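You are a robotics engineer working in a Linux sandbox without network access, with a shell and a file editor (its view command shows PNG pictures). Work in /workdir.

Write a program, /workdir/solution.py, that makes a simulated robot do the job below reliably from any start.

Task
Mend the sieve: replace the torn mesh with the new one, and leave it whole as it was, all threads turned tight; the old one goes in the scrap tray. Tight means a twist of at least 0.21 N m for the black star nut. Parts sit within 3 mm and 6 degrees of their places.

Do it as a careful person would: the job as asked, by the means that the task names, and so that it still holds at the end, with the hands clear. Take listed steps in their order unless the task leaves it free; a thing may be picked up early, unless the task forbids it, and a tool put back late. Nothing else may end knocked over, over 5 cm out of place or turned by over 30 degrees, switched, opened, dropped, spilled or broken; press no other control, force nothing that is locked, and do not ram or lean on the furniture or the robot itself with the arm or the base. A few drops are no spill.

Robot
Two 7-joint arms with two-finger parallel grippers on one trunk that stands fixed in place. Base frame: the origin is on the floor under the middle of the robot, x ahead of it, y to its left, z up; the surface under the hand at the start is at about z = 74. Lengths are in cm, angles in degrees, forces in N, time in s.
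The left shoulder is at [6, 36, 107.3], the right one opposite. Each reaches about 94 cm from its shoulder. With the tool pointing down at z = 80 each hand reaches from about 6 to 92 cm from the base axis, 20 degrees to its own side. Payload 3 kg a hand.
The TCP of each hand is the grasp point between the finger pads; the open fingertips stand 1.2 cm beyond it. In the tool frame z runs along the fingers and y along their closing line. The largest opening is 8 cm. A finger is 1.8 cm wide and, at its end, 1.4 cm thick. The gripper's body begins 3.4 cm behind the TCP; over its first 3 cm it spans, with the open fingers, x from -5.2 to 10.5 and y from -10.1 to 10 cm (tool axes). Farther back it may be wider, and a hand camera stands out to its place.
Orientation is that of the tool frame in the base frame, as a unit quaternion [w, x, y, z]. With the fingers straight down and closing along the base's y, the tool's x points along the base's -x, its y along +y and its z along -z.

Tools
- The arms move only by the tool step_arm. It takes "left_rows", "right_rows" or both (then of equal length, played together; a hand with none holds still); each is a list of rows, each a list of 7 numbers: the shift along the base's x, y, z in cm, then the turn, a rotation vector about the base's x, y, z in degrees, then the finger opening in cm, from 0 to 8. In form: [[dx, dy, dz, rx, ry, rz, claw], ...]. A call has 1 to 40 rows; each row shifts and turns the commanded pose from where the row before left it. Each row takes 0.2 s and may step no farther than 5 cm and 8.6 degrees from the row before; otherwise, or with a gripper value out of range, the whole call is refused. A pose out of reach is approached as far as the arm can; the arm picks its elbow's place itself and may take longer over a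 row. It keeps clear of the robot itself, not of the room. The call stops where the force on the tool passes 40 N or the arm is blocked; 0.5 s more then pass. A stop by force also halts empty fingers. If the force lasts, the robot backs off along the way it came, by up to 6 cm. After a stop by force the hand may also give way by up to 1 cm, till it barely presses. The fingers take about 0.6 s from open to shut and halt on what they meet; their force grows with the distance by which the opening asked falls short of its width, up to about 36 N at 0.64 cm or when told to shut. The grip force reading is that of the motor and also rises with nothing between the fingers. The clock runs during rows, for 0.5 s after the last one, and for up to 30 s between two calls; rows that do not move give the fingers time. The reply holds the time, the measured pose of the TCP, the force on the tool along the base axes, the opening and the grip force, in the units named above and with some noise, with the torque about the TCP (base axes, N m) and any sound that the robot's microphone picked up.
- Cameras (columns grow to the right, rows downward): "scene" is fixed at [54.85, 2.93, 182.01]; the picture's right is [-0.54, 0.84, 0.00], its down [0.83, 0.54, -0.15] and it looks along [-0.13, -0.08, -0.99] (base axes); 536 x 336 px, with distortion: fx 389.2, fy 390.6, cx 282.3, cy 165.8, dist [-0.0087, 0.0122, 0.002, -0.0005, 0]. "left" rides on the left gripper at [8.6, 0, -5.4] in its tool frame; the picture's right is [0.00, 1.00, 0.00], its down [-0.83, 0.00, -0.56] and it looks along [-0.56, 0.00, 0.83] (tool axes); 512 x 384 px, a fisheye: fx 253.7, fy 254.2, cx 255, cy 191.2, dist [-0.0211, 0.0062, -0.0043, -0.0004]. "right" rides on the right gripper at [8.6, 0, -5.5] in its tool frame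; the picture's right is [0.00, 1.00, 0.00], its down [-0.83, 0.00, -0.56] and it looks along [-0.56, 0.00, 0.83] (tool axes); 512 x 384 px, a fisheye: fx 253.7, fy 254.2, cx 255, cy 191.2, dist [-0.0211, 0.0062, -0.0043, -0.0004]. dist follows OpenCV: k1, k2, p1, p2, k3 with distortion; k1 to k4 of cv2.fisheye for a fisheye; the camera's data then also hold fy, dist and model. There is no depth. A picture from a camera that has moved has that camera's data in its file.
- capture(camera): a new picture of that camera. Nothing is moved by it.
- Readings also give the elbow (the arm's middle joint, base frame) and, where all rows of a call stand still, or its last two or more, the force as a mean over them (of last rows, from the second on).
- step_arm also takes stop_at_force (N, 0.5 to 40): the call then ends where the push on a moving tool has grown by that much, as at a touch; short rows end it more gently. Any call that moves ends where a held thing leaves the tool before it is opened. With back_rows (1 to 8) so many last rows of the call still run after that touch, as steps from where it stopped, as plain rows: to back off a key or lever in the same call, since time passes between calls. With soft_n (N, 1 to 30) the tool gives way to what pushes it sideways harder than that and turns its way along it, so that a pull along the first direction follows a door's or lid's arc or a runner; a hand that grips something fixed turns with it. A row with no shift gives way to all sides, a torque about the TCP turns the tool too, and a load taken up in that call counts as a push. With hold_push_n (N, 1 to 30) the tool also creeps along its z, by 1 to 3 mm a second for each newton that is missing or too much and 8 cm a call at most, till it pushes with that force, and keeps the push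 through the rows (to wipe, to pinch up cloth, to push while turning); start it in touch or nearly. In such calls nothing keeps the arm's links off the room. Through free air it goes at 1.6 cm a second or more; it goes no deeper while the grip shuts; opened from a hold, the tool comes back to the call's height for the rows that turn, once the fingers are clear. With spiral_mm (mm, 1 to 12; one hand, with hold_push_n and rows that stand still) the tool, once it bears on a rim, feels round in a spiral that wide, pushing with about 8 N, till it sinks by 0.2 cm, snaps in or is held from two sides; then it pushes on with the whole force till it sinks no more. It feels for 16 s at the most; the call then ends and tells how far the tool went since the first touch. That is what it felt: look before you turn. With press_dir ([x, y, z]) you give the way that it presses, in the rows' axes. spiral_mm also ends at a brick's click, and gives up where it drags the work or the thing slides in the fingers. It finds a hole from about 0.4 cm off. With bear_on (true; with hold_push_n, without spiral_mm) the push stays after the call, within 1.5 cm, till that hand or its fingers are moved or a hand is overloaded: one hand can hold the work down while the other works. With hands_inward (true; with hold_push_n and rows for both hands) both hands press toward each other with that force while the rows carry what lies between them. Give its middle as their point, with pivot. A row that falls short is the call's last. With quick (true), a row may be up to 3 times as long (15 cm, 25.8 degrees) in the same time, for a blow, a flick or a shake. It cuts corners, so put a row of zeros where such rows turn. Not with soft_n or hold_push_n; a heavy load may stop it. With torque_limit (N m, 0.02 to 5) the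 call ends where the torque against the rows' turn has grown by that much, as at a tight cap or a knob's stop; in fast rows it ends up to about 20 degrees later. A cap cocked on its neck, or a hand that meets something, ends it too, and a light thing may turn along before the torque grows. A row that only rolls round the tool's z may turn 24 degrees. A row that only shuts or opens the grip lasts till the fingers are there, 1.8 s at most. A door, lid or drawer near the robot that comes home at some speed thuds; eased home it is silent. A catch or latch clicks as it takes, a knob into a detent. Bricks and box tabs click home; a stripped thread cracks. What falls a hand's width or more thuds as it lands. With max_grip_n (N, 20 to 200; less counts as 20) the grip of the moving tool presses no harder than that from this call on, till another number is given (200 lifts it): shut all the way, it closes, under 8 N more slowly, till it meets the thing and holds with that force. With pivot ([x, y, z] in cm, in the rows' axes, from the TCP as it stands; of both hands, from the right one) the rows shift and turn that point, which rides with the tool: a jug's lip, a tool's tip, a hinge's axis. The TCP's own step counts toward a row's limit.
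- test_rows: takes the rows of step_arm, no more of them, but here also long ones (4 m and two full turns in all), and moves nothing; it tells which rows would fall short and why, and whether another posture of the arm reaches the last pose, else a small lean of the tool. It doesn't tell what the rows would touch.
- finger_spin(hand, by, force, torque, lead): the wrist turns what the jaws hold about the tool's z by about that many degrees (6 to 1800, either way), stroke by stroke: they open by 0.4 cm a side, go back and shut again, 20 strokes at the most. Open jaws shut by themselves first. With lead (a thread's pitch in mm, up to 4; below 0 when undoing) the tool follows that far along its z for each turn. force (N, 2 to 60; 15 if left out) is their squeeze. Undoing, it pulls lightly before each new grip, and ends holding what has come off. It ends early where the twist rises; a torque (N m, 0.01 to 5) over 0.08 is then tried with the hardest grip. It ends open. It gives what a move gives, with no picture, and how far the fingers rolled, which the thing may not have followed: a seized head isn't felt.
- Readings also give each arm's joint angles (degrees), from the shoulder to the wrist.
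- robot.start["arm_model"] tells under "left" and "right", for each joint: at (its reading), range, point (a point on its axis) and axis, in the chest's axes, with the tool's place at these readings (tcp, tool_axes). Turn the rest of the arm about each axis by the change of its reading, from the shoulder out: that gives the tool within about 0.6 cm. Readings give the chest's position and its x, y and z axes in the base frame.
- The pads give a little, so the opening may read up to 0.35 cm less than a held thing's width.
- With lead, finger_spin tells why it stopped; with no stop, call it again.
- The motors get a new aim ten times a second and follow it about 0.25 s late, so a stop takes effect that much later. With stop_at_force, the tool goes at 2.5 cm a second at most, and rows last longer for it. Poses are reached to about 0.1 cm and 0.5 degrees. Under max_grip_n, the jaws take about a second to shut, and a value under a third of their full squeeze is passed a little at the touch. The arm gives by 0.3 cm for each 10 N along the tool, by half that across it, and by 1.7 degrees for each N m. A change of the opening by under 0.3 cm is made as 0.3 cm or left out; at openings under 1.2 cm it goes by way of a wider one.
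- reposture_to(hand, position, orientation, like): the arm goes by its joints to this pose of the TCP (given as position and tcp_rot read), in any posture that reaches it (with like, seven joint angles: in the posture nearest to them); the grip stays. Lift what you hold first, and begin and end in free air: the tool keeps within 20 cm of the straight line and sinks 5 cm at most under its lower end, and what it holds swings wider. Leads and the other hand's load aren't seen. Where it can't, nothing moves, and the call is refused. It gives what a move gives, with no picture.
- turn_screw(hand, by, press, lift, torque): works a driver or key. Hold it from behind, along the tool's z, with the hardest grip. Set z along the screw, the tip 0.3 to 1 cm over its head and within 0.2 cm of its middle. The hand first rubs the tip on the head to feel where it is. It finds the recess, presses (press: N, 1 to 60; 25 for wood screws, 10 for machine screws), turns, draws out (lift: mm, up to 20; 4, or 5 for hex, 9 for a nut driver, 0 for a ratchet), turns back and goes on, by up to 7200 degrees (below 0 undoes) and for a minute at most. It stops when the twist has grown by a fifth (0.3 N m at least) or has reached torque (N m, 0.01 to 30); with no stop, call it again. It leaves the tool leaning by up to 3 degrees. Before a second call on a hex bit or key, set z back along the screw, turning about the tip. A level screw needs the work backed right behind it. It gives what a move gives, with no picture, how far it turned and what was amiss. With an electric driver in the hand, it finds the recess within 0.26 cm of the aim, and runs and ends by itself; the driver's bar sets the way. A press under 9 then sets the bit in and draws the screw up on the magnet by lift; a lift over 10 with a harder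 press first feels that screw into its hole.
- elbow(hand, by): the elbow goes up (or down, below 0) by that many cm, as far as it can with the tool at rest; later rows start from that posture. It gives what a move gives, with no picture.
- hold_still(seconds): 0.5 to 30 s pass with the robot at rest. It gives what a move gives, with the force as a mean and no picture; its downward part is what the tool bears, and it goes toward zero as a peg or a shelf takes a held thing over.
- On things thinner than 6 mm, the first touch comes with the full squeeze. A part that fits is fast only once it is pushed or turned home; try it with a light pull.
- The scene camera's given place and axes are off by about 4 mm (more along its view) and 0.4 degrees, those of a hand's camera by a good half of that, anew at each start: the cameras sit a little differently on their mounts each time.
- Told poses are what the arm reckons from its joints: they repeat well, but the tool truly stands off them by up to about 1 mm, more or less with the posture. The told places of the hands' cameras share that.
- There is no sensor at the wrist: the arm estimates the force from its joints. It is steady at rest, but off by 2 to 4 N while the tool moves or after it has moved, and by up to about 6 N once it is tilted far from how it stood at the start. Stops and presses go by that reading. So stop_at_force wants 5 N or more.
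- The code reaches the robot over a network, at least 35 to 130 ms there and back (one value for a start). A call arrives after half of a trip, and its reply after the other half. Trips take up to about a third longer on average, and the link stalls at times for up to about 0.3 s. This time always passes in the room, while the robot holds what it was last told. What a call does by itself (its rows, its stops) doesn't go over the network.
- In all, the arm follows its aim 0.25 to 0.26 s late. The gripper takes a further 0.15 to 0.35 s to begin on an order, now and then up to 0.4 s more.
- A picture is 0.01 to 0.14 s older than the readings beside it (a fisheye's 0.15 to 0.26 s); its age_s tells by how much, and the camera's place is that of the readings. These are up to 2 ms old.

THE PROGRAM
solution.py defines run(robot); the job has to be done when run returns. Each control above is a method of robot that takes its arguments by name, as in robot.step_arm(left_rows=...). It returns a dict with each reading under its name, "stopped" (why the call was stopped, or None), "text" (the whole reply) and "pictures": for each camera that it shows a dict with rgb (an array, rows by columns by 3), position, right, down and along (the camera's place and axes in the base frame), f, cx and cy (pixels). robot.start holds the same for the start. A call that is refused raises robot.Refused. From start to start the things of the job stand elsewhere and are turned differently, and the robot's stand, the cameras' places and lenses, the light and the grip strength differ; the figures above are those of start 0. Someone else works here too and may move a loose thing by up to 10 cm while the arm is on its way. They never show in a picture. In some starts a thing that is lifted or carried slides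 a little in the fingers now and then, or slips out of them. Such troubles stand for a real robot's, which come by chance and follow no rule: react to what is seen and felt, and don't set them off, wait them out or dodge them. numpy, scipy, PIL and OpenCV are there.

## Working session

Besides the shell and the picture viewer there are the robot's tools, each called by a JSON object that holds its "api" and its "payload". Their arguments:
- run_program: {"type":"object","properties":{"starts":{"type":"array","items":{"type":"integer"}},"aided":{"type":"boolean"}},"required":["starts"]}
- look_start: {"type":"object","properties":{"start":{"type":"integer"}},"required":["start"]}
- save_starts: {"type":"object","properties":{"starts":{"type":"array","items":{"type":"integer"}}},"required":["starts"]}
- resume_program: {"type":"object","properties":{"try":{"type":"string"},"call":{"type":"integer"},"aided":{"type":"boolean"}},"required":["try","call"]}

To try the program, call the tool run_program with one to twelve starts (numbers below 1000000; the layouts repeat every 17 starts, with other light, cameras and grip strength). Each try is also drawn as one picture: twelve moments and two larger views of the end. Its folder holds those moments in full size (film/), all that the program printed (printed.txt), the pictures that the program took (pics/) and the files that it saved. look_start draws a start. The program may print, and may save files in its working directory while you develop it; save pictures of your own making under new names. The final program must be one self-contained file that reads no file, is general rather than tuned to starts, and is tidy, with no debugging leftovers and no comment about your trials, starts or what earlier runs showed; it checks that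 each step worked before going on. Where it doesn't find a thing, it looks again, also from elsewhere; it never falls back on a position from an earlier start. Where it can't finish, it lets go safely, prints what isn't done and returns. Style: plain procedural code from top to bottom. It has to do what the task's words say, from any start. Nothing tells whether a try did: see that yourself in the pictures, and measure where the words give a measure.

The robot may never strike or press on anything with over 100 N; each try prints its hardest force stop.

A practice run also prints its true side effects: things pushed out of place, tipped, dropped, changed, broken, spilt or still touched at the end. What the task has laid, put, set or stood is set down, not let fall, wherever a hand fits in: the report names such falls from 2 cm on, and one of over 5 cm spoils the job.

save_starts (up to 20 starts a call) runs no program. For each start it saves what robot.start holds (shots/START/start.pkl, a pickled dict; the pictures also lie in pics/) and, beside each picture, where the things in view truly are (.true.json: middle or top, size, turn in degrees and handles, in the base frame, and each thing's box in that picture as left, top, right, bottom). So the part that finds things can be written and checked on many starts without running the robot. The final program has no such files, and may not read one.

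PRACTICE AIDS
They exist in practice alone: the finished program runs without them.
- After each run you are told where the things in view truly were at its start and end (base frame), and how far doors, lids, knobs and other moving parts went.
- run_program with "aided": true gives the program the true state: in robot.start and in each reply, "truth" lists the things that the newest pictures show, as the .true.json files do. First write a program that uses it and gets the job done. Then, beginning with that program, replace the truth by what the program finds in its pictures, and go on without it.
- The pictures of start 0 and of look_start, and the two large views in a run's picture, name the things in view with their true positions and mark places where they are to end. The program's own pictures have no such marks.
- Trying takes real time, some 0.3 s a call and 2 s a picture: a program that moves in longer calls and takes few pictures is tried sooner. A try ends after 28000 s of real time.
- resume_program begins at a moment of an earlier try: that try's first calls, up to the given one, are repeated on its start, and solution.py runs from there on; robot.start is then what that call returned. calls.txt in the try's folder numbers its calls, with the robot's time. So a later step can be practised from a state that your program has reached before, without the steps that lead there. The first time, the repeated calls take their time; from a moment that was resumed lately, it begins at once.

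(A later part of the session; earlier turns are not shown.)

```bash
cd /workdir; cat dev/src/a_model.py dev/src/b_vision.py
```

```text
"""Mend the sieve: take it apart, swap the torn mesh for the new one and put it together again.

Poses are 4 x 4 matrices, in cm. A thing's pose stands at its foot, with x along its long side. A hand's pose
stands at its TCP, with z up the wrist, y along the closing line and x away from the camera.
"""
import math
import time
from itertools import islice

import cv2
import numpy as np
from scipy.optimize import least_squares
from scipy.spatial.transform import Rotation

TABLE = 74.0
STUD = 10.1             # a stud's distance from the middle of the sieve
STUD_TOP = 9.2
PITCH = 0.125           # of the studs' thread
THREAD = 2160           # degrees from the thread's beginning to a seated nut
RIDE = 0.7              # a free nut rests this much over its seat
SAFE = 88.0             # at this height of the TCP the empty fingers clear everything
REACH = 78.5            # from the shoulder, with the fingers pointing down
UPPER_ARM, FOREARM, HAND = 32.66, 39.28, 20.7
SIDE = {'left': 1, 'right': -1}
X, Y, Z = np.eye(3)
inv = np.linalg.inv


class Mishap(Exception):
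    """A step went wrong in a way that allows another attempt."""


class GiveUp(Exception):
    """The job cannot be finished."""


# ---------------------------------------------------------------- poses

def pose(x=0.0, y=0.0, z=0.0, yaw=0.0):
    c, s = math.cos(math.radians(yaw)), math.sin(math.radians(yaw))
    return np.array([[c, -s, 0, x], [s, c, 0, y], [0, 0, 1, z], [0, 0, 0, 1.0]])


def nudged(T, step):
    """T, shifted by step[:3] and turned by the rotation vector step[3:] (degrees) in its own axes."""
    D = np.eye(4)
    D[:3, :3] = cv2.Rodrigues(np.radians(np.asarray(step[3:], float)))[0]
    D[:3, 3] = step[:3]
    return T @ D


def tipped(angle):
    """A turn about y, which leans z toward x."""
    return nudged(pose(), [0, 0, 0, 0, angle, 0])


def gap(A, B):
    """The step that nudges A onto B."""
    D = inv(A) @ B
    return np.r_[D[:3, 3], Rotation.from_matrix(D[:3, :3]).as_rotvec(degrees=True)]


def carry(T, points):
    return np.asarray(points, float) @ T[:3, :3].T + T[:3, 3]


def raised(T, height):
    return pose(z=height) @ T


def yaw_of(T):
    return math.degrees(math.atan2(T[1, 0] - T[0, 1], T[0, 0] + T[1, 1]))


def tilt_of(T):
    return math.degrees(math.acos(min(1.0, max(-1.0, T[2, 2]))))


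def apart(A, B):
    return float(np.linalg.norm(A[:2, 3] - B[:2, 3]))


def wrap(angle):
    return (angle + 180) % 360 - 180


# ---------------------------------------------------------------- shapes
# A shape holds points along its edges and boxes for its bulk. A row of its edges is: point, direction,
# the normals of the two faces that meet there, and the radius by which the edge is rounded.

def edge(a, b, n1, n2, step, radius=0.0):
    a, b = np.array(a, float), np.array(b, float)
    length = np.linalg.norm(b - a)
    count = max(1, int(length / step))
    return [[*(a + (b - a) * (i + 0.5) / count), *((b - a) / length), *n1, *n2, radius] for i in range(count)]


def prism(corners, z0, z1, step, parts='top foot sides', hole=False):
    corners = np.array(corners, float)
    sides = np.roll(corners, -1, 0) - corners
    normals = np.c_[sides[:, 1], -sides[:, 0], 0 * sides[:, 0]] / np.linalg.norm(sides, axis=1)[:, None]
    normals *= -1 if hole else 1
    rows = []
    for i, (p, q) in enumerate(zip(corners, corners + sides)):
        if 'top' in parts:
            rows += edge([*p, z1], [*q, z1], Z, normals[i], step)
        if 'foot' in parts:
            rows += edge([*p, z0], [*q, z0], -Z, normals[i], step)
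        if 'sides' in parts:
            rows += edge([*p, z0], [*p, z1], normals[i - 1], normals[i], step, 1e-4 * (len(corners) > 4))
    return rows


def rect(x0, x1, y0, y1):
    return [(x0, y0), (x1, y0), (x1, y1), (x0, y1)]


def ring(x, radius, count, lobe=0.0):
    angles = np.arange(count) * 2 * np.pi / count
    radii = radius - lobe * np.cos(6 * angles)
    return np.c_[x + radii * np.cos(angles), radii * np.sin(angles)]


def underside(radius, count):
    """A circle that shows only from below."""
    return [[*row[:9], *-Z, 0.0] for row in prism(ring(0, radius, count), 0, 0, 1, 'foot')]


def rounded_box(box, radius, step):
    lo, hi = np.array(box[::2]) + radius, np.array(box[1::2]) - radius
    rows = []
    for k in np.flatnonzero(hi - lo > 0.05):
        i, j = (k + 1) % 3, (k + 2) % 3
        for si, sj in ((-1, -1), (-1, 1), (1, -1), (1, 1)):
            a = lo.copy()
            a[i], a[j] = (hi if si > 0 else lo)[i], (hi if sj > 0 else lo)[j]
            rows += edge(a, a + (hi - lo) * np.eye(3)[k], si * np.eye(3)[i], sj * np.eye(3)[j], step, radius)
    return rows


def walls(x, y, xi, yi, z0, z1):
    return [(-x, -xi, -y, y, z0, z1), (xi, x, -y, y, z0, z1), (-x, x, -y, -yi, z0, z1), (-x, x, yi, y, z0, z1)]


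def lattice(xs, ys, z):
    return np.array([(x, y, z) for x in xs for y in ys], float)


def shape(rows, boxes, **more):
    boxes = np.array(boxes, float).reshape(-1, 3, 2)
    return dict(rows=np.array(rows), lo=boxes[:, :, 0] + 0.04, hi=boxes[:, :, 1] - 0.04, **more)


# A colour is the middle and the spread of: brightness, red less green, green less blue, all against the table.
WOOD = ((1.0, 0.2, 0.28), (0.6, 0.25, 0.15))
GREEN = ((0.7, -0.42, 0.36), (0.7, 0.28, 0.35))
BLACK = ((0.25, 0.0, 0.03), (0.35, 0.25, 0.3))
RED = ((0.7, 1.1, 0.08), (0.6, 0.55, 0.3))
GAUZE = ((0.7, 0.3, 0.08), (0.8, 0.9, 0.4))


def base_shape():
    rows = prism(rect(-12, 12, -8, 8), 0, 3.5, 0.41) + prism(rect(-8.2, 8.2, -6.1, 6.1), 0, 3.5, 0.47, 'top', True)
    boxes = walls(12, 8, 8.2, 6.1, 0, 3.5)
    for s in (-1, 1):
        x = s * STUD
        rows += rounded_box((x - 0.39, x + 0.39, -0.39, 0.39, 6.1, STUD_TOP), 0.39, 0.27)
        rows += prism(ring(x, 0.35, 12), 0, STUD_TOP, 1, 'top')
        rows += edge((-7.7, s * 5.4, 2), (7.7, s * 5.4, 2), Z, -s * Y, 0.47)
        boxes.append((x - 0.4, x + 0.4, -0.4, 0.4, 0, STUD_TOP))
    return shape(rows, boxes, top=3.5, period=180, colour=WOOD, face=lattice(range(-11, 12, 2), (-7, 7), 3.5))


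def clamp_shape():
    rows = prism(rect(-12, 12, -8, 8), 0, 2.4, 0.41) + prism(rect(-8.2, 8.2, -5.4, 5.4), 0, 2.4, 0.47, 'top', True)
    boxes = walls(12, 8, 8.2, 6.1, 0, 2.4) + walls(12, 8, 8.2, 5.4, 1.5, 2.4)[2:]
    for s in (-1, 1):
        rows += prism(ring(s * STUD, 0.5, 16), 0, 2.4, 1, 'top', True)
        for q in (-1, 1):
            rib = (*sorted((s * 8.6, s * 11.7)), *sorted((q * 2.6, q * 3.1)), 2.4, 2.9)
            rows += prism(rect(*rib[:4]), 2.4, 2.9, 0.37, 'top')
            boxes.append(rib)
    return shape(rows, boxes, top=2.4, period=180, colour=WOOD, face=lattice(range(-11, 12, 2), (-6.7, 6.7), 2.4))


def mesh_shape():
    rows = prism(rect(-8.05, 8.05, -5.95, 5.95), 0, 3, 0.43)
    rows += prism(rect(-7.77, 7.77, -5.67, 5.67), 0.1, 3, 0.43, 'top foot', True)
    boxes = walls(8.05, 5.95, 7.77, 5.67, 0, 3) + [(-8, 8, -5.9, 5.9, -0.1, 0)]
    return shape(rows, boxes, top=3.0, period=180, colour=GAUZE, face=lattice(range(-6, 7, 3), (-4, 0, 4), 0.2))


def tray_shape():
    rows = prism(rect(-11.9, 11.9, -9.4, 9.4), 0, 3.5, 0.43, 'top foot')
    return shape(rows, walls(11.9, 9.4, 11.6, 9.1, 0, 3.5), top=3.5, period=180, colour=RED,
                 face=lattice(range(-10, 11, 4), (-7.5, 0, 7.5), 0.4))


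def handle_shape():
    plate, bar = (-1.6, 3.4, -2.5, 2.5, 0, 1.4), (3.4, 4.8, -2.5, 2.5, 0, 2.8)
    rows = prism(rect(*plate[:4]), 0, 1.4, 0.21) + rounded_box(bar, 0.42, 0.21)
    rows += prism(ring(0, 0.5, 16), 0, 1.4, 1, 'top', True) + underside(0.5, 16)
    face = lattice((-1.1, 0, 1.2, 2.5, 4.1), (-2, -1, 1, 2), 1.4)
    face[-4:, 2] = 2.8
    return shape(rows, [plate, bar], top=1.4, period=360, colour=GREEN, face=face)


def nut_shape():
    rows = prism(ring(0, 1.446, 36, 0.06), 0.63, 1.6, 0.3, 'foot sides')
    rows += prism(ring(0, 1.316, 36, 0.06), 0, 1.6, 0.3, 'top') + prism(ring(0, 0.42, 16), 0, 1.6, 1, 'top', True)
    rows += prism(ring(0, 0.8, 24), 0, 0.4, 0.13, 'sides') + underside(0.8, 24) + underside(0.42, 16)
    boxes = [(-x, x, -y, y, 0.63, 1.6) for x, y in ((0.95, 0.95), (1.25, 0.5), (0.5, 1.25))]
    return shape(rows, boxes, top=1.6, period=60, colour=BLACK, face=np.c_[ring(0, 1.0, 12), np.full(12, 1.3)])


def gripper_shape(width, body=()):
    """The fingers, which widen toward the top, and the boxes of the body."""
    boxes = [(-1.1, 1.1, *sorted((s * (width / 2 + inner), s * (width / 2 + outer))), low, high) for s in (-1, 1)
             for inner, outer, low, high in ((-0.1, 1.5, -1.3, 1.2), (0.3, 2.1, 1.0, 2.0), (0.6, 2.8, 1.5, 4.0))]
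    return shape([], [*boxes, *body])


def joined(parts):
    """One shape of several (shape, pose) that stand square; it is searched for by the last one's top."""
    rows, lo, hi = [], [], []
    for part, T in parts:
        r = part['rows']
        rows.append(np.c_[carry(T, r[:, :3]), (r[:, 3:12].reshape(-1, 3) @ T[:3, :3].T).reshape(-1, 9), r[:, 12]])
        a, b = carry(T, part['lo']), carry(T, part['hi'])
        lo.append(np.minimum(a, b))
        hi.append(np.maximum(a, b))
    return dict(part, rows=np.vstack(rows), lo=np.vstack(lo), hi=np.vstack(hi), top=part['top'] + T[2, 3],
                face=carry(T, part['face']))


SHAPES = dict(base=base_shape(), clamp=clamp_shape(), mesh=mesh_shape(), tray=tray_shape(), handle=handle_shape(),
              nut=nut_shape())
KIND = {'base frame': 'base', 'scrap tray': 'tray', 'torn mesh': 'mesh', 'new mesh': 'mesh', 'clamp frame': 'clamp',
        'first handle': 'handle', 'second handle': 'handle', 'first nut': 'nut', 'second nut': 'nut'}
SEATS = {'torn mesh': pose(z=2.0), 'new mesh': pose(z=2.0), 'clamp frame': pose(z=3.5),
         'first handle': pose(STUD, 0, 5.9), 'second handle': pose(-STUD, 0, 5.9, 180),
         'first nut': pose(STUD, 0, 7.3), 'second nut': pose(-STUD, 0, 7.3, 180)}
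BASE, TRAY = 'base frame', 'scrap tray'
NUTS, HANDLES = ('first nut', 'second nut'), ('first handle', 'second handle')
UNDER = dict(zip(NUTS, HANDLES))
LEANING = pose(1.9) @ tipped(8) @ pose(-1.9)    # a loose handle tips over the clamp frame's edge

# How each kind is gripped: the hand's poses on it, the opening to come with, and the widths that show it is held.
GRIPS = dict(
    nut=([pose(z=1.55, yaw=a) for a in range(0, 360, 30)], 4.0, (2.5, 3.1)),
    handle=([pose(0.3, 0, 1.9, a) for a in (0, 180)], 6.0, (4.6, 6.6)),
    clamp=([pose(0, y, 2.6, a) for y in (-6.7, 6.7) for a in (0, 180)], 3.7, (2.25, 2.8)),
    mesh=([pose(0, y, 3.0, a) @ pose(1.0) for y in (-5.8, 5.8) for a in (0, 180)], 1.8, (0.08, 0.6)))
BODY = [(-5.2, 3.4, -10.1, 10.1, 3.4, 12), (-10.5, 5.2, -10.1, 10.1, 5.7, 12), (-9, 9, -9, 9, 14, 30)]
# For the parts that can topple: the middle, and the tilt at which they rest upside down.
TOPPLING = dict(nut=((0, 0, 0.9), 180), handle=((1.6, 0, 0.9), 164))
ROLL = -35      # the hand's lean at the beginning of a quarter turn
# How far over its resting place each kind first meets the sieve.
ENTRY = dict(nut=STUD_TOP - 7.3 - RIDE, handle=STUD_TOP - 5.9, clamp=STUD_TOP - 3.5, mesh=1.5)


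def lowest(kind, T):
    rows = SHAPES[kind]['rows']
    return (carry(T, rows[:, :3])[:, 2] - rows[:, 12]).min()


# ---------------------------------------------------------------- pictures

def make_view(picture, cast=None):
    """A picture, its camera and its gradients; cast is the table's colour in this camera."""
    T = np.eye(4)
    T[:3, :3] = Rotation.from_matrix(np.c_[picture['right'], picture['down'], picture['along']]).as_matrix()
    T[:3, 3] = picture['position']
    rgb = np.asarray(picture['rgb'], np.float32)
    pixels = rgb[::4, ::4].reshape(-1, 3) + 1
    pixels = pixels[pixels.min(1) >= np.percentile(pixels.min(1), 45)]
    vivid = 1 - pixels.min(1) / pixels.max(1)
    grey = np.median(pixels[vivid <= np.percentile(vivid, 60)], 0)
    if cast is not None:
        grey = cast * grey.mean() / cast.mean()
    r, g, b = cv2.split(rgb)
    mix = cv2.GaussianBlur(cv2.merge([(r + g + b) / 3, 0.8 * (r - g), 0.8 * (g - b)]), (0, 0), 0.6)
    r, g, b = cv2.split(cv2.GaussianBlur(rgb, (0, 0), 1.0) / grey.astype(np.float32))
    light = (r + g + b) / 3
    return dict(T=T, f=np.array([picture['f'], picture['fy']]), c=np.array([picture['cx'], picture['cy']]),
                k=np.array(picture['dist']), fisheye=picture['model'] == 'fisheye', grey=grey, mix=mix,
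                tint=cv2.merge([light, (r - g) / (light + 0.05), (g - b) / (light + 0.05)]),
                gx=cv2.Sobel(mix, -1, 1, 0, scale=1 / 8), gy=cv2.Sobel(mix, -1, 0, 1, scale=1 / 8),
                light=cv2.GaussianBlur(mix[..., 0], (0, 0), 2.0), blockers=[], side=None)


def project(view, points):
    c = (points - view['T'][:3, 3]) @ view['T'][:3, :3]
    k = view['k']
    if view['fisheye']:
        r = np.hypot(c[..., 0], c[..., 1]) + 1e-9
        angle = np.minimum(np.arctan2(r, c[..., 2]), 1.5)
        s = angle * angle
        xy = c[..., :2] * (angle * (1 + s * (k[0] + s * (k[1] + s * (k[2] + s * k[3])))) / r)[..., None]
    else:
        x, y = c[..., 0] / c[..., 2], c[..., 1] / c[..., 2]
        s = x * x + y * y
        g = 1 + s * (k[0] + s * (k[1] + s * k[4]))
        xy = np.stack([x * g + 2 * k[2] * x * y + k[3] * (s + 2 * x * x),
                       y * g + 2 * k[3] * x * y + k[2] * (s + 2 * y * y)], -1)
    return xy * view['f'] + view['c']


def in_picture(view, uv, margin=4):
    """Inside the picture and, for a hand's camera, inside the lens's circle and clear of the gripper's body."""
    h, w = view['light'].shape
    ok = (uv[..., 0] > margin) & (uv[..., 0] < w - 1 - margin) & (uv[..., 1] > margin) & (uv[..., 1] < h - 1 - margin)
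    if view['fisheye']:
        du, dv = uv[..., 0] - view['c'][0], uv[..., 1] - view['c'][1]
        ok &= (np.hypot(du, dv) < 262 - margin) & (dv < 165 - 0.00088 * du * du)
    return ok


def hidden(view, points, others):
    """Which points lie behind the fingers or behind one of the others, given as (shape, pose)."""
    out = np.zeros(len(points), bool)
    for part, T in [*others, *view['blockers']]:
        eye = carry(inv(T), view['T'][:3, 3])
        ray = carry(inv(T), points) - eye
        ray = np.where(abs(ray) < 1e-9, 1e-9, ray)[:, None]
        a, b = (part['lo'] - eye) / ray, (part['hi'] - eye) / ray
        near, far = np.minimum(a, b).max(2), np.maximum(a, b).min(2)
        out |= ((near < far) & (near < 1) & (near > 0)).any(1)
    return out


def sample(image, uv):
    at = uv.astype(np.float32).reshape(len(uv), -1, 2)
    out = cv2.remap(image, at, None, cv2.INTER_LINEAR, borderMode=cv2.BORDER_REPLICATE)
    return out.reshape(uv.shape[:-1] + image.shape[2:])


def likeness(view, uv, colour):
    """From 0 to 1: how well the picture matches a colour at these pixels."""
    return np.exp(-0.5 * (((sample(view['tint'], uv) - colour[0]) / colour[1]) ** 2).sum(-1))


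def outline(view, part, T, others):
    """The edge points that the camera sees of a shape at T, and their directions, in the shape's axes."""
    rows = part['rows']
    points, along, n1, n2, radius = rows[:, :3], rows[:, 3:6], rows[:, 6:9], rows[:, 9:12], rows[:, 12:]
    ray = carry(inv(T), view['T'][:3, 3]) - points
    ray /= np.linalg.norm(ray, axis=1)[:, None]
    a, b = (ray * n1).sum(1), (ray * n2).sum(1)
    keep = np.where(radius[:, 0] > 0, a * b < 0, np.maximum(a, b) > 0.02) & (abs((ray * along).sum(1)) < 0.96)
    out = np.cross(along, ray)
    out *= (np.sign((out * (n1 + n2)).sum(1)) / (np.linalg.norm(out, axis=1) + 1e-9))[:, None]
    points = points + radius * out
    keep = np.flatnonzero(keep & in_picture(view, project(view, carry(T, points))))
    keep = keep[~hidden(view, carry(T, (points + 0.3 * radius * out)[keep]), [(part, T), *others])]
    return points[keep], along[keep]


def profiles(view, T, points, along, reach):
    """For each edge point: its pixel, the edge's normal, and the strengths and offsets of edges along that normal."""
    uv = project(view, carry(T, points))
    ahead = project(view, carry(T, points + 0.02 * along)) - uv
    ahead /= np.linalg.norm(ahead, axis=1)[:, None] + 1e-9
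    normal = np.c_[-ahead[:, 1], ahead[:, 0]]
    steps = np.arange(-reach - 1, reach + 1.01, 0.5)
    at = uv[:, None, None] + steps[:, None, None] * normal[:, None, None]
    at = at + np.array([-1.5, 0, 1.5])[:, None] * ahead[:, None, None]
    gx, gy = sample(view['gx'], at).mean(2), sample(view['gy'], at).mean(2)
    across = np.linalg.norm(gx * normal[:, None, :1] + gy * normal[:, None, 1:], axis=2)
    askew = np.linalg.norm(gx * ahead[:, None, :1] + gy * ahead[:, None, 1:], axis=2)
    grain = 1.0 + 0.012 * sample(view['light'], at[:, :, 1])
    before, middle, after = across[:, :-4], across[:, 2:-2], across[:, 4:]
    strength = np.clip((across - askew) / grain - 0.7, 0, None)[:, 2:-2]
    strength = strength / (strength + 1.0) * ((middle >= across[:, 1:-3]) & (middle > across[:, 3:-1]))
    peak = 0.5 * (before - after) / np.minimum(before - 2 * middle + after, -1e-6)
    return uv, normal, strength, steps[2:-2] + np.clip(peak, -0.5, 0.5)


def slopes(view, T, points, uv, normal):
    """How many pixels each edge point moves along its normal for a unit of each of the six nudges."""
    moved = [project(view, carry(nudged(T, 0.01 * unit), points)) for unit in np.eye(6)]
    return ((np.array(moved) - uv) * normal).sum(2).T / 0.01


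def guesses(view, part, T, spread, others):
    """The three poses near T that lay most of the outline on edges, by a random search that narrows down."""
    points, along = outline(view, part, T, others)
    if len(points) < 10:
        return []
    every = max(1, len(points) // 130)
    points, along = points[::every], along[::every]
    J = (slopes(view, T, points, *profiles(view, T, points, along, 0)[:2]) * spread).T
    reach = int(np.clip(2.5 * np.percentile(np.linalg.norm(J, axis=0), 90), 4, 45))
    strength = profiles(view, T, points, along, reach)[2].astype(np.float32)
    values, axes = np.linalg.eigh(J @ J.T / len(points))
    random = np.random.default_rng(0)
    tries = np.r_[np.zeros((1, 6)), 1.2 * random.normal(size=(3000, 6))]
    for blur in (2.5, 1.8, 1.3, 0.9):
        soft = strength.copy()
        for k in range(1, int(5 * blur)):
            fall = math.exp(-0.125 * (k / blur) ** 2)
            soft[:, k:] = np.maximum(soft[:, k:], fall * strength[:, :-k])
            soft[:, :-k] = np.maximum(soft[:, :-k], fall * strength[:, k:])
        soft = np.pad(soft, ((0, 0), (1, 1)))
        column = np.clip(np.rint(2 * (tries @ J + reach) + 1), 0, soft.shape[1] - 1).astype(int)
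        score = soft[np.arange(len(points)), column].mean(1) - 0.002 * (tries ** 2).sum(1)
        best = []
        for step in tries[np.argsort(-score)[:400]]:
            if len(best) < 12 and (not best or (((step - np.array(best)) @ J) ** 2).mean(1).min() > 0.64 * blur ** 2):
                best.append(step)
        jitter = random.normal(size=(len(best), 120, 6)) * np.minimum(0.6, 0.45 * blur / np.sqrt(abs(values) + 1e-9))
        jitter[:, 0] = 0
        tries = (np.array(best)[:, None] + jitter @ axes.T).reshape(-1, 6)
    return [nudged(T, step * spread) for step in best[:3]]


def fit(view, part, T, expected, spread, others):
    """Draws the outline at T onto the nearest edges. Returns the pose and the share of the outline that fits."""
    for reach in (3, 2, 2):
        points, along = outline(view, part, T, others)
        if len(points) < 20:
            return T, 0.0
        uv, normal, strength, offset = profiles(view, T, points, along, reach)
        nearest = np.arange(len(uv)), (strength * np.exp(-0.5 * (offset / (0.8 * reach)) ** 2)).argmax(1)
        strength, offset = strength[nearest], offset[nearest]
        J, strayed, step = slopes(view, T, points, uv, normal), gap(expected, T), np.zeros(6)
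        for _ in range(4):
            miss = J @ step - offset
            weight = strength / (1 + (2 * miss / reach) ** 2) ** 2 / 4
            step -= np.linalg.solve(J.T @ (J * weight[:, None]) + np.diag(spread ** -2.0),
                                    J.T @ (weight * miss) + (strayed + step) / spread ** 2)
        T = nudged(T, step)
    return T, float(np.mean(np.minimum(1, 1.5 * strength) * np.exp(-0.5 * ((J @ step - offset) / 0.8) ** 2)))


def locate(view, part, expected, spread, others=()):
    """The pose of a shape that stands within about spread of where it is expected, and a score from 0 to 1."""
    spread = np.array(spread, float)
    fits = [fit(view, part, T, expected, spread, others) for T in guesses(view, part, expected, spread, others)]
    return max(fits, key=lambda found: found[1], default=(expected, 0.0))


def colour_share(view, part, T, others):
    """From 0 to 1: whether the top of a shape at T has its colour."""
    face = carry(T, part['face'])
    uv = project(view, face)
    uv = uv[in_picture(view, uv) & ~hidden(view, face, others)]
    if len(uv) < 3:
        return 0.5
    share = likeness(view, uv, part['colour']).mean() / 0.3
    if part['colour'] == BLACK:     # unlike a shadow or the gauze, a black thing is darker than all round it
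        around = uv.mean(0) + ring(0, 2.1 * view['f'][0] / np.linalg.norm(face.mean(0) - view['T'][:3, 3]), 24)
        share = min(share, np.median(sample(view['light'], around)) / (np.median(sample(view['light'], uv)) + 1) - 0.7)
    return float(np.clip(share, 0, 1))


def candidates(view, part, ground, radius):
    """Rough poses, with scores, for a shape that stands on the plane of the pose ground, within radius of it."""
    rows = part['rows']
    rows = rows[(abs(rows[:, 2] - part['top']) < 0.1) & (rows[:, 8] > 0.9)]
    size = np.hypot(*part['face'][:, :2].T).max() + 3
    cell, turn = (0.2, 15) if size < 8 else (0.35, 5)
    steps, half = np.arange(-radius - size, radius + size, cell), int(size / cell) + 2
    plane = np.stack([*np.meshgrid(steps, steps), np.full((len(steps),) * 2, part['top'])], -1)
    uv = project(view, carry(ground, plane))
    seen = in_picture(view, uv)
    pixels = cell * view['f'][0] / np.linalg.norm(carry(ground, part['top'] * Z) - view['T'][:3, 3])
    flat = sample(cv2.GaussianBlur(view['mix'], (0, 0), max(0.3, 0.35 * pixels)), uv)
    gx, gy = cv2.Sobel(flat, -1, 1, 0, scale=1 / 8), cv2.Sobel(flat, -1, 0, 1, scale=1 / 8)
    weight = seen / ((gx * gx + gy * gy).sum(2) + (1.5 + 0.02 * flat[..., 0]) ** 2)
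    maps = (gx * gx - gy * gy).sum(2) * weight, 2 * (gx * gy).sum(2) * weight, seen * likeness(view, uv, part['colour'])
    maps = [cv2.GaussianBlur(m.astype(np.float32), (0, 0), 0.8) for m in maps]
    yaws, scores = range(0, part['period'], turn), []
    for yaw in yaws:
        R = pose(yaw=yaw)[:2, :2]
        nx, ny = R @ rows[:, 9:11].T
        scores.append(0)
        for image, points, value in zip(maps, (rows, rows, part['face']), (nx * nx - ny * ny, 2 * nx * ny, 0.4)):
            kernel = np.zeros((2 * half + 1,) * 2, np.float32)
            column, row = np.rint(points[:, :2] @ R.T / cell).astype(int).T + half
            np.add.at(kernel, (row, column), value / len(points))
            scores[-1] = scores[-1] + cv2.filter2D(image, -1, kernel, borderType=cv2.BORDER_CONSTANT)
    best, which = np.max(scores, 0), np.argmax(scores, 0)
    peaks = np.argwhere((best >= cv2.dilate(best, np.ones((9, 9)))) & (best > 0.25))
    return [(best[i, j], ground @ pose(*plane[i, j, :2], 0, yaws[which[i, j]])) for i, j in peaks]
```

```bash
cd /workdir; cat dev/src/c_arms.py dev/src/d_world.py
```

```text
# ---------------------------------------------------------------- the arms

link = {}       # the robot and its last reply
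arms = {}       # for each hand: the pose it is at, the pose and opening it was told, and its camera's mount
things = {}     # name -> pose, in the axes of what carries the thing
carrier = {}    # name -> the base frame, a hand, or None for the room
lost = set()    # things that have to be searched for
tight = set()   # nuts that are tight
turned = {}     # nut -> degrees that it has been turned since it was tight or was put on


def take_reply(reply):
    link['reply'] = reply
    for side, arm in arms.items():
        w, x, y, z = reply[side + '_tcp_rot']
        arm['at'] = np.eye(4)
        arm['at'][:3, :3] = Rotation.from_quat([x, y, z, w]).as_matrix() @ np.diag([-1, 1, -1])
        arm['at'][:3, 3] = reply[side + '_position']


def reading(side, name):
    return link['reply'][f'{side}_{name}']


def shoulder(side):
    return pose(6, 36 * SIDE[side])


def bearing(side, T):
    x, y = T[:2, 3] - shoulder(side)[:2, 3]
    return math.degrees(math.atan2(y, x))


def wrist(side, T):
    """The wrist's angle from the middle of its range; it can go 150 degrees either way."""
    return wrap(yaw_of(T) - bearing(side, T) + 45 * SIDE[side])


def with_wrist(side, T, angle):
    """The upright hand pose at the place of T with this wrist angle."""
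    return pose(*T[:3, 3], bearing(side, T) - 45 * SIDE[side] + angle)


def spin_between(side, A, B):
    return bearing(side, B) + wrist(side, B) - bearing(side, A) - wrist(side, A)


def rows_to(side, T, step=4.5):
    """Rows along the straight line to T, which turn the way round that the wrist allows."""
    arm = arms[side]
    shift, spin = T[:3, 3] - arm['aim'][:3, 3], spin_between(side, arm['aim'], T)
    lean = Rotation.from_matrix((pose(yaw=-spin) @ T)[:3, :3] @ arm['aim'][:3, :3].T).as_rotvec(degrees=True)
    count = math.ceil(max(1, np.linalg.norm(shift) / step, (abs(spin) + np.linalg.norm(lean)) / 8.3))
    turns = [Rotation.from_rotvec(spin * share * Z, degrees=True) * Rotation.from_rotvec(lean * share, degrees=True)
             for share in np.linspace(0, 1, count + 1)]
    arm['aim'] = T
    return [[*shift / count, *(b * a.inv()).as_rotvec(degrees=True), arm['opening']] for a, b in zip(turns, turns[1:])]


def roll_rows(side, angle, shift=(0, 0, 0)):
    """Rows that roll the upright hand round its own axis. Rows that hardly shift may roll three times as far."""
    arm, count = arms[side], math.ceil(max(1, abs(angle) / 23.5, min(10, abs(angle) / 8.3) * np.any(shift)))
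    arm['aim'] = pose(*shift) @ arm['aim'] @ pose(yaw=angle)
    return [[*np.divide(shift, count), 0, 0, angle / count, arm['opening']]] * count


def finger_rows(side, opening):
    arms[side]['opening'] = opening
    return [[0, 0, 0, 0, 0, 0, opening]]


def load_of(side):
    return next((name for name in things if carrier[name] == side), None)


def play(side, rows, **options):
    """Runs rows. Returns whether they were stopped, which is a mishap unless the options ask for a stop."""
    stopped = None
    while rows and not stopped:
        take_reply(link['robot'].step_arm(**{side + '_rows': np.array(rows[:40], float).tolist()}, **options))
        rows, stopped = rows[40:], link['reply']['stopped']
    arm, name = arms[side], load_of(side)
    short = np.linalg.norm(arm['at'][:3, 3] - arm['aim'][:3, 3]) > 0.8
    arm['aim'] = (arm['at'] if stopped or short else arm['aim']).copy()
    arm['aim'][:3, 3] = np.clip(arm['aim'][:3, 3], arm['at'][:3, 3] - 0.1, arm['at'][:3, 3] + 0.1)
    if name and reading(side, 'gripper_width') < GRIPS[KIND[name]][2][0]:
        T = where(name)
        things[name], carrier[name] = pose(*T[:2, 3], TABLE, yaw_of(T)), None
        lost.add(name)
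        raise Mishap(f'the {name} slipped out of the fingers')
    if (stopped or short) and not options:
        raise Mishap(stopped or f'the {side} hand fell short')
    return bool(stopped)


def move(side, T, step=4.5, **options):
    return play(side, rows_to(side, T, step), **options)


def trimmed(side, T):
    """T, with an allowance for how far the arm stands off what it was told."""
    return T @ inv(arms[side]['at']) @ arms[side]['aim']


def lower(side, T):
    """Goes down to T till something is felt. Returns the height that is left."""
    left = math.inf
    for _ in range(4):
        touched = move(side, T, 0.5, stop_at_force=7)
        before, left = left, arms[side]['at'][2, 3] - T[2, 3]
        if not touched or left < 0.3 or before - left < 0.2:
            break
    return left


def wiggle(side, depth, radius):
    """Goes down by depth in a narrow helix, twisting a little, so that a part finds its way in."""
    top, rows = arms[side]['aim'], []
    for share in np.linspace(0, 1, 33)[1:]:
        angle, r = 8 * math.pi * share, radius * min(1, 6 * share, 6 * (1 - share))
        shift = pose(r * math.cos(angle), r * math.sin(angle), -depth * share)
        rows += rows_to(side, shift @ top @ pose(yaw=4 * r * math.sin(0.75 * angle)))
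    play(side, rows, stop_at_force=14)


def clear_height(side):
    """The height of the TCP at which the hand, with what it holds, clears the sieve."""
    name = load_of(side)
    if not name:
        return SAFE
    return TABLE + STUD_TOP + 1.3 + arms[side]['at'][2, 3] - lowest(KIND[name], where(name))


def rise(side, more=0.0):
    """Goes straight up till the hand, with what it holds, clears the sieve."""
    height = clear_height(side) + more - arms[side]['aim'][2, 3]
    if height > 0.1:
        move(side, raised(arms[side]['aim'], height), 1.5 if load_of(side) else 3)


def posture(side, T):
    """The joint angles that bring the upright hand to T with the elbow on top."""
    T = T @ pose(z=HAND)
    out, up = apart(shoulder(side), T) - 8.8, T[2, 3] - 107.3
    a, b, c = UPPER_ARM, FOREARM, math.hypot(out, up)
    cosines = np.array([(a * a + c * c - b * b) / (2 * a * c), (a * a + b * b - c * c) / (2 * a * b)])
    at_shoulder, at_elbow = np.degrees(np.arccos(np.clip(cosines, -1, 1)))
    lift, bend = 75.4 - math.degrees(math.atan2(up, out)) - at_shoulder, 206.7 - at_elbow
    return [-SIDE[side] * bearing(side, T), lift, 0, bend, 0, 180 - lift - bend, SIDE[side] * wrist(side, T) - 45]


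def swing(side, T):
    """Goes to T, or over it, by the joints. This brings the elbow back on top, but the hand may sink by 5 cm."""
    rise(side, 5)
    T = raised(T, max(0.0, clear_height(side) + 5 - T[2, 3]))
    x, y, z, w = Rotation.from_matrix(T[:3, :3] @ np.diag([-1, 1, -1])).as_quat()
    try:
        take_reply(link['robot'].reposture_to(hand=side, position=T[:3, 3].tolist(), orientation=[w, x, y, z],
                                              like=posture(side, T)))
        arms[side]['aim'] = arms[side]['at']
    except link['robot'].Refused:
        pass
    move(side, T)


def crooked(side):
    """Whether long rolls of the wrist have dragged the elbow aside. With a load, the arm puts up with more."""
    return abs(reading(side, 'joint angles')[2]) > (60 if load_of(side) else 42)


def resting(side):
    return pose(31, 32 * SIDE[side], 120)


def at_rest(side):
    return np.linalg.norm(arms[side]['aim'][:3, 3] - resting(side)[:3, 3]) < 1


def rest(side):
    if not at_rest(side):
        swing(side, resting(side))


def travel(side, T, opening=None):
    """Up, across and down to T, with the other arm out of the way."""
    rest('right' if side == 'left' else 'left')
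    rise(side)
    if opening is not None:
        arms[side]['opening'] = opening
    step = 3 if load_of(side) else 4.5
    if not (at_rest(side) or crooked(side)):
        move(side, raised(T, max(0.0, clear_height(side) - T[2, 3])), step)
    if at_rest(side) or crooked(side):
        swing(side, T)
    move(side, T, step)


# ---------------------------------------------------------------- where things are

GOOD = 0.48     # the least score of a thing that is really there
SURE = 0.64     # under this score, a match may be only a part of the thing
LEANS = [lean for angle in (-30, -15, 15, 30) for lean in ((angle, 0), (0, angle))]     # of a part that has fallen


def frame_of(name):
    parent = carrier[name]
    return arms[parent]['at'] if parent in SIDE else where(parent) if parent else np.eye(4)


def where(name):
    return frame_of(name) @ things[name]


def hand_over(name, parent):
    """From now on the thing goes with parent."""
    T = where(name)
    carrier[name] = parent
    things[name] = inv(frame_of(name)) @ T


def others(*names):
    return [(SHAPES[KIND[name]], where(name)) for name in things if name not in names and name not in lost]


def model_of(name):
    """A thing's shape, and the others that may hide it. The base frame is seen with the parts that sit fast on it."""
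    if name != BASE:
        return SHAPES[KIND[name]], others(name)
    names = [part for part in (*(UNDER[nut] for nut in sorted(tight)), 'clamp frame') if carrier[part] == BASE]
    parts = [(SHAPES[KIND[part]], things[part]) for part in names]
    if 'clamp frame' in names:
        return joined([(SHAPES['base'], pose()), *parts]), others(BASE, *names)
    return SHAPES['base'], others(BASE)


def view_of(camera, picture):
    if camera == 'scene':
        return make_view(picture)
    arm = arms[camera]
    view = make_view(picture, arm['cast'])
    arm['at'] = view['T'] @ inv(arm['told mount'])
    view.update(side=camera, T=arm['at'] @ arm['mount'],
                blockers=[(gripper_shape(reading(camera, 'gripper_width')), arm['at'])])
    return view


def look(camera):
    time.sleep(0.4)     # a picture is older than its reading, so the arm has to stand still first
    return view_of(camera, link['robot'].capture(camera=camera)['pictures'][camera])


def spread_of(name, shift, height=0.05, tilt=0.05):
    """How far a thing may be off: shift sideways, with a turn to match its size, and in height and tilt."""
    turn = 20 if KIND[name] == 'nut' else shift * (15 if KIND[name] == 'handle' else 6)
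    return [shift, shift, height, tilt, tilt, min(turn, 20)]


def see(view, name, *spread):
    """Corrects a thing's pose from a picture. Returns whether the thing is there, and does not fit better nearby."""
    T = where(name)
    if name in (BASE, TRAY):
        T = pose(*T[:2, 3], TABLE, yaw_of(T))
    part, hiders = model_of(name)
    T, score = locate(view, part, T, spread_of(name, *spread), hiders)
    if KIND[name] == 'nut' and carrier[name] == BASE:
        score += 0.12       # its own shadow hides a part of its outline
    if GOOD <= score < SURE and carrier[name] is None:
        rival, better = search(view, name, T, 12)
        if better > score + 0.12 and apart(rival, T) > 0.5:
            return False
    if score >= GOOD:
        things[name] = inv(frame_of(name)) @ T
    return score >= GOOD


def must_see(view, name, *spread):
    if not see(view, name, *spread):
        lost.add(name)
        raise Mishap(f'the {name} is not where it was')


def see_load(view, name):
    """Corrects the pose of a held thing, which may have slid or turned in the fingers. Returns the score."""
    hand, (part, hiders) = arms[carrier[name]]['at'], model_of(name)
    pivot = pose(*inv(things[name])[:3, 3])
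    part, held = joined([(part, inv(pivot))]), where(name) @ pivot
    near, far = [0.12, 0.08, 0.08, 0.7, 0.7, 0.7], [0.5, 0.15, 0.5, 3, 7, 2]
    if KIND[name] == 'nut':
        near, far = [0.12, 0.12, 0.08, 0.7, 0.7, 20], [0.4, 0.4, 0.4, 5, 5, 20]
    T, score = fit(view, part, held, held, np.array(near), hiders)
    for spread in (near, far):
        slid, better = locate(view, part, held, spread, hiders)
        if better > score + 0.05:
            T, score = slid, better
    if score < GOOD - 0.05:
        raise Mishap(f'the {name} cannot be made out in the fingers')
    things[name] = inv(hand) @ T @ inv(pivot)
    return score


def within(points, lo, hi):
    return ((points[:, None] > lo) & (points[:, None] < hi)).all(2).any(1)


def possible(name, T):
    """Whether a part at T stays out of the table and out of the other things."""
    points = carry(T, SHAPES[KIND[name]]['rows'][:, :3])
    inside = sum(within(carry(inv(P), points), part['lo'] + 0.5, part['hi'] - 0.5).sum() for part, P in others(name))
    return lowest(KIND[name], T) > TABLE - 1.0 and inside < 0.02 * len(points)


def lying(kind, tilt, turn):
    """A nut or handle that is turned about its z and tipped toward -x, with its middle over the origin."""
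    T = tipped(-tilt) @ pose(yaw=turn) @ inv(pose(*TOPPLING[kind][0]))
    return raised(T, -lowest(kind, T))


def best_fit(view, name, poses, spread):
    part, hiders = model_of(name)
    hiders = [] if name == BASE else hiders
    fits = [locate(view, part, T, spread, hiders) for T in poses]
    fits = [(T, score * colour_share(view, part, T, hiders)) for T, score in fits
            if name in (BASE, TRAY) or possible(name, T)]
    return max(fits, key=score_of, default=(None, 0.0))


def score_of(found):
    return found[1]


def taken(name, T):
    """Whether the thing's twin is known to lie there."""
    return any(apart(T, where(other)) < 1.7 * SHAPES[KIND[name]]['hi'][:, 1].max() for other in things
               if other != name and KIND[other] == KIND[name] and other not in lost)


def search_toppled(view, name, near, radius):
    """Tries each way that a nut or handle can topple, on the best patches of its colour. Returns pose and score."""
    kind, steps = KIND[name], np.arange(-radius, radius, 0.3)
    ground = carry(pose(*near[:2, 3]), lattice(steps, steps, TABLE + 0.3))
    for part, T in others(name):
        flat = carry(inv(T), ground)[:, :2]
        for lo, hi in zip(part['lo'], part['hi']):
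            ground[:, 2] = np.maximum(ground[:, 2], (T[2, 3] + hi[2]) * within(flat, [lo[:2]], [hi[:2]]))
    middles = ground + 1.3 * Z
    uv = project(view, middles)
    seen = in_picture(view, uv) & ~hidden(view, middles, others(name))
    patch = seen * likeness(view, uv, SHAPES[kind]['colour']) ** 2
    patch, size = patch.reshape(len(steps), -1), SHAPES[kind]['hi'][:, 1].max() / 0.5
    patch = cv2.GaussianBlur(patch, (0, 0), size) - cv2.GaussianBlur(patch, (0, 0), 3 * size)
    peaks = np.flatnonzero((patch >= cv2.dilate(patch, np.ones((7, 7)))) & (patch > max(0.1, 0.5 * patch.max())))
    peaks = [i for i in peaks[np.argsort(-patch.ravel()[peaks])] if not taken(name, pose(*ground[i]))][:4]
    ways = [(90, turn) for turn in range(0, SHAPES[kind]['period'], 90)] + [(TOPPLING[kind][1], 0)]
    poses = [pose(*ground[i], yaw) @ lying(kind, *way) for i in peaks for way in ways for yaw in range(0, 360, 30)]
    return best_fit(view, name, poses, [0.6, 0.6, 0.6, 9, 9, 15])


def search(view, name, near, radius, leans=((0, 0),)):
    """The likeliest pose in a picture of a thing that may be anywhere within radius of a pose, and its score."""
    flat = name in (BASE, TRAY)
    levels = (0.0,) if flat else (0.6, 2.2, 3.8) if KIND[name] == 'mesh' else (0.4, 2.2, 3.8, 6.0, 8.0)
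    grounds = [nudged(pose(*near[:2, 3], TABLE + level, yaw_of(near)), [0, 0, 0, *lean, 0])
               for level in levels for lean in leans]
    found = [c for ground in grounds for c in candidates(view, model_of(name)[0], ground, radius)]
    found = [T for _, T in sorted(found, key=lambda c: -c[0]) if not taken(name, T)]
    return best_fit(view, name, found[:4 if flat else 8 + 2 * len(leans)],
                    spread_of(name, 0.5, *((0.3, 0.4) if flat else (0.7, 5))))


def viewpoint(side, T, angle, height):
    """A pose within reach from which the hand's camera looks at T, with this wrist angle."""
    view = with_wrist(side, pose(*T[:2, 3], height), angle) @ pose(-2.5)
    out = view[:3, 3] - shoulder(side)[:3, 3]
    view[:2, 3] -= out[:2] * max(0.0, 1 - (REACH - 5) / np.linalg.norm(out[:2]))
    view[0, 3], view[1, 3] = max(view[0, 3], 35), np.clip(view[1, 3], -30, 55)
    return view


def nearest_hand(T):
    busy = [side for side in SIDE if load_of(side)]
    return busy[0] if busy else 'left' if apart(shoulder('left'), T) < REACH + 5 else 'right'


def find(name):
    """Searches for a thing round its last place, from more and more sides, and checks each find from close by."""
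    last = where(name)
    side = nearest_hand(last)
    ready(side)
    start = float(np.clip(wrist(side, arms[side]['aim']), -130, 130))
    places = [(0, 0, start, 93), (0, 0, wrap(start + 150) * 0.7, 97), None]
    places += [(x, y, angle, 102) for x, y, angle in ((-12, 0, -120), (0, 20, 0), (12, 0, 120), (0, -20, 0))]
    for place in places:
        if place:
            travel(side, viewpoint(side, pose(*place[:2]) @ last, *place[2:]))
            view = look(side)
        else:
            rest(side)
            view = look('scene')
        radius = 16 if place is places[0] else 35
        found = [search(view, name, last, radius)]
        if found[0][1] < SURE + 0.1 and name not in (BASE, TRAY):
            found.append(search(view, name, last, 8, LEANS))
        if KIND[name] in TOPPLING:
            found.append(search_toppled(view, name, last, radius))
        T, score = max(found, key=score_of)
        if score < GOOD:
            continue
        if SHAPES[KIND[name]]['period'] == 180 and abs(wrap(yaw_of(T) - yaw_of(last))) > 90:
            T = T @ pose(yaw=180)
        things[name], carrier[name] = T, None
        angle = wrist(side, arms[side]['aim'])
        height = SAFE + (0 if KIND[name] in ('nut', 'handle') else 4)
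        travel(side, viewpoint(side, T, angle - math.copysign(60, angle), height))
        if see(look(side), name, 0.7, *((0.05, 0.05) if name in (BASE, TRAY) else (0.6, 4))):
            lost.discard(name)
            return
    raise GiveUp(f'the {name} cannot be found')


def calibrate(side):
    """Works out where the camera really sits on the hand, from views of the sieve all round. Returns the views."""
    arm, views, seen = arms[side], [], []
    for angle in (115, 0, -115):
        travel(side, viewpoint(side, where(BASE), angle * SIDE[side], 96), 8.0)
        views.append(look(side))
        must_see(views[-1], BASE, 0.8, 0.5, 0.6)
        seen.append((arm['at'], inv(views[-1]['T']) @ where(BASE)))
    start = where(BASE)

    def misses(x):
        base = pose(x[6], x[7], TABLE, x[8])
        gaps = [gap(base, hand @ nudged(arm['told mount'], x[:6]) @ T) for hand, T in seen]
        return np.r_[(np.array(gaps) / [0.04, 0.04, 0.04, 0.3, 0.3, 0.1]).ravel(), x[:6] / 0.3]

    result = least_squares(misses, np.r_[np.zeros(6), start[:2, 3], yaw_of(start)])
    if abs(result.fun).max() > 5:
        raise Mishap('the views of the sieve disagree')
    arm.update(mount=nudged(arm['told mount'], result.x[:6]), ready=True)
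    things[BASE] = pose(*result.x[6:8], TABLE, result.x[8])
    for view, (hand, _) in zip(views, seen):
        view['T'] = hand @ arm['mount']
    return views


def ready(side):
    if not arms[side]['ready'] and BASE not in lost:
        calibrate(side)
```

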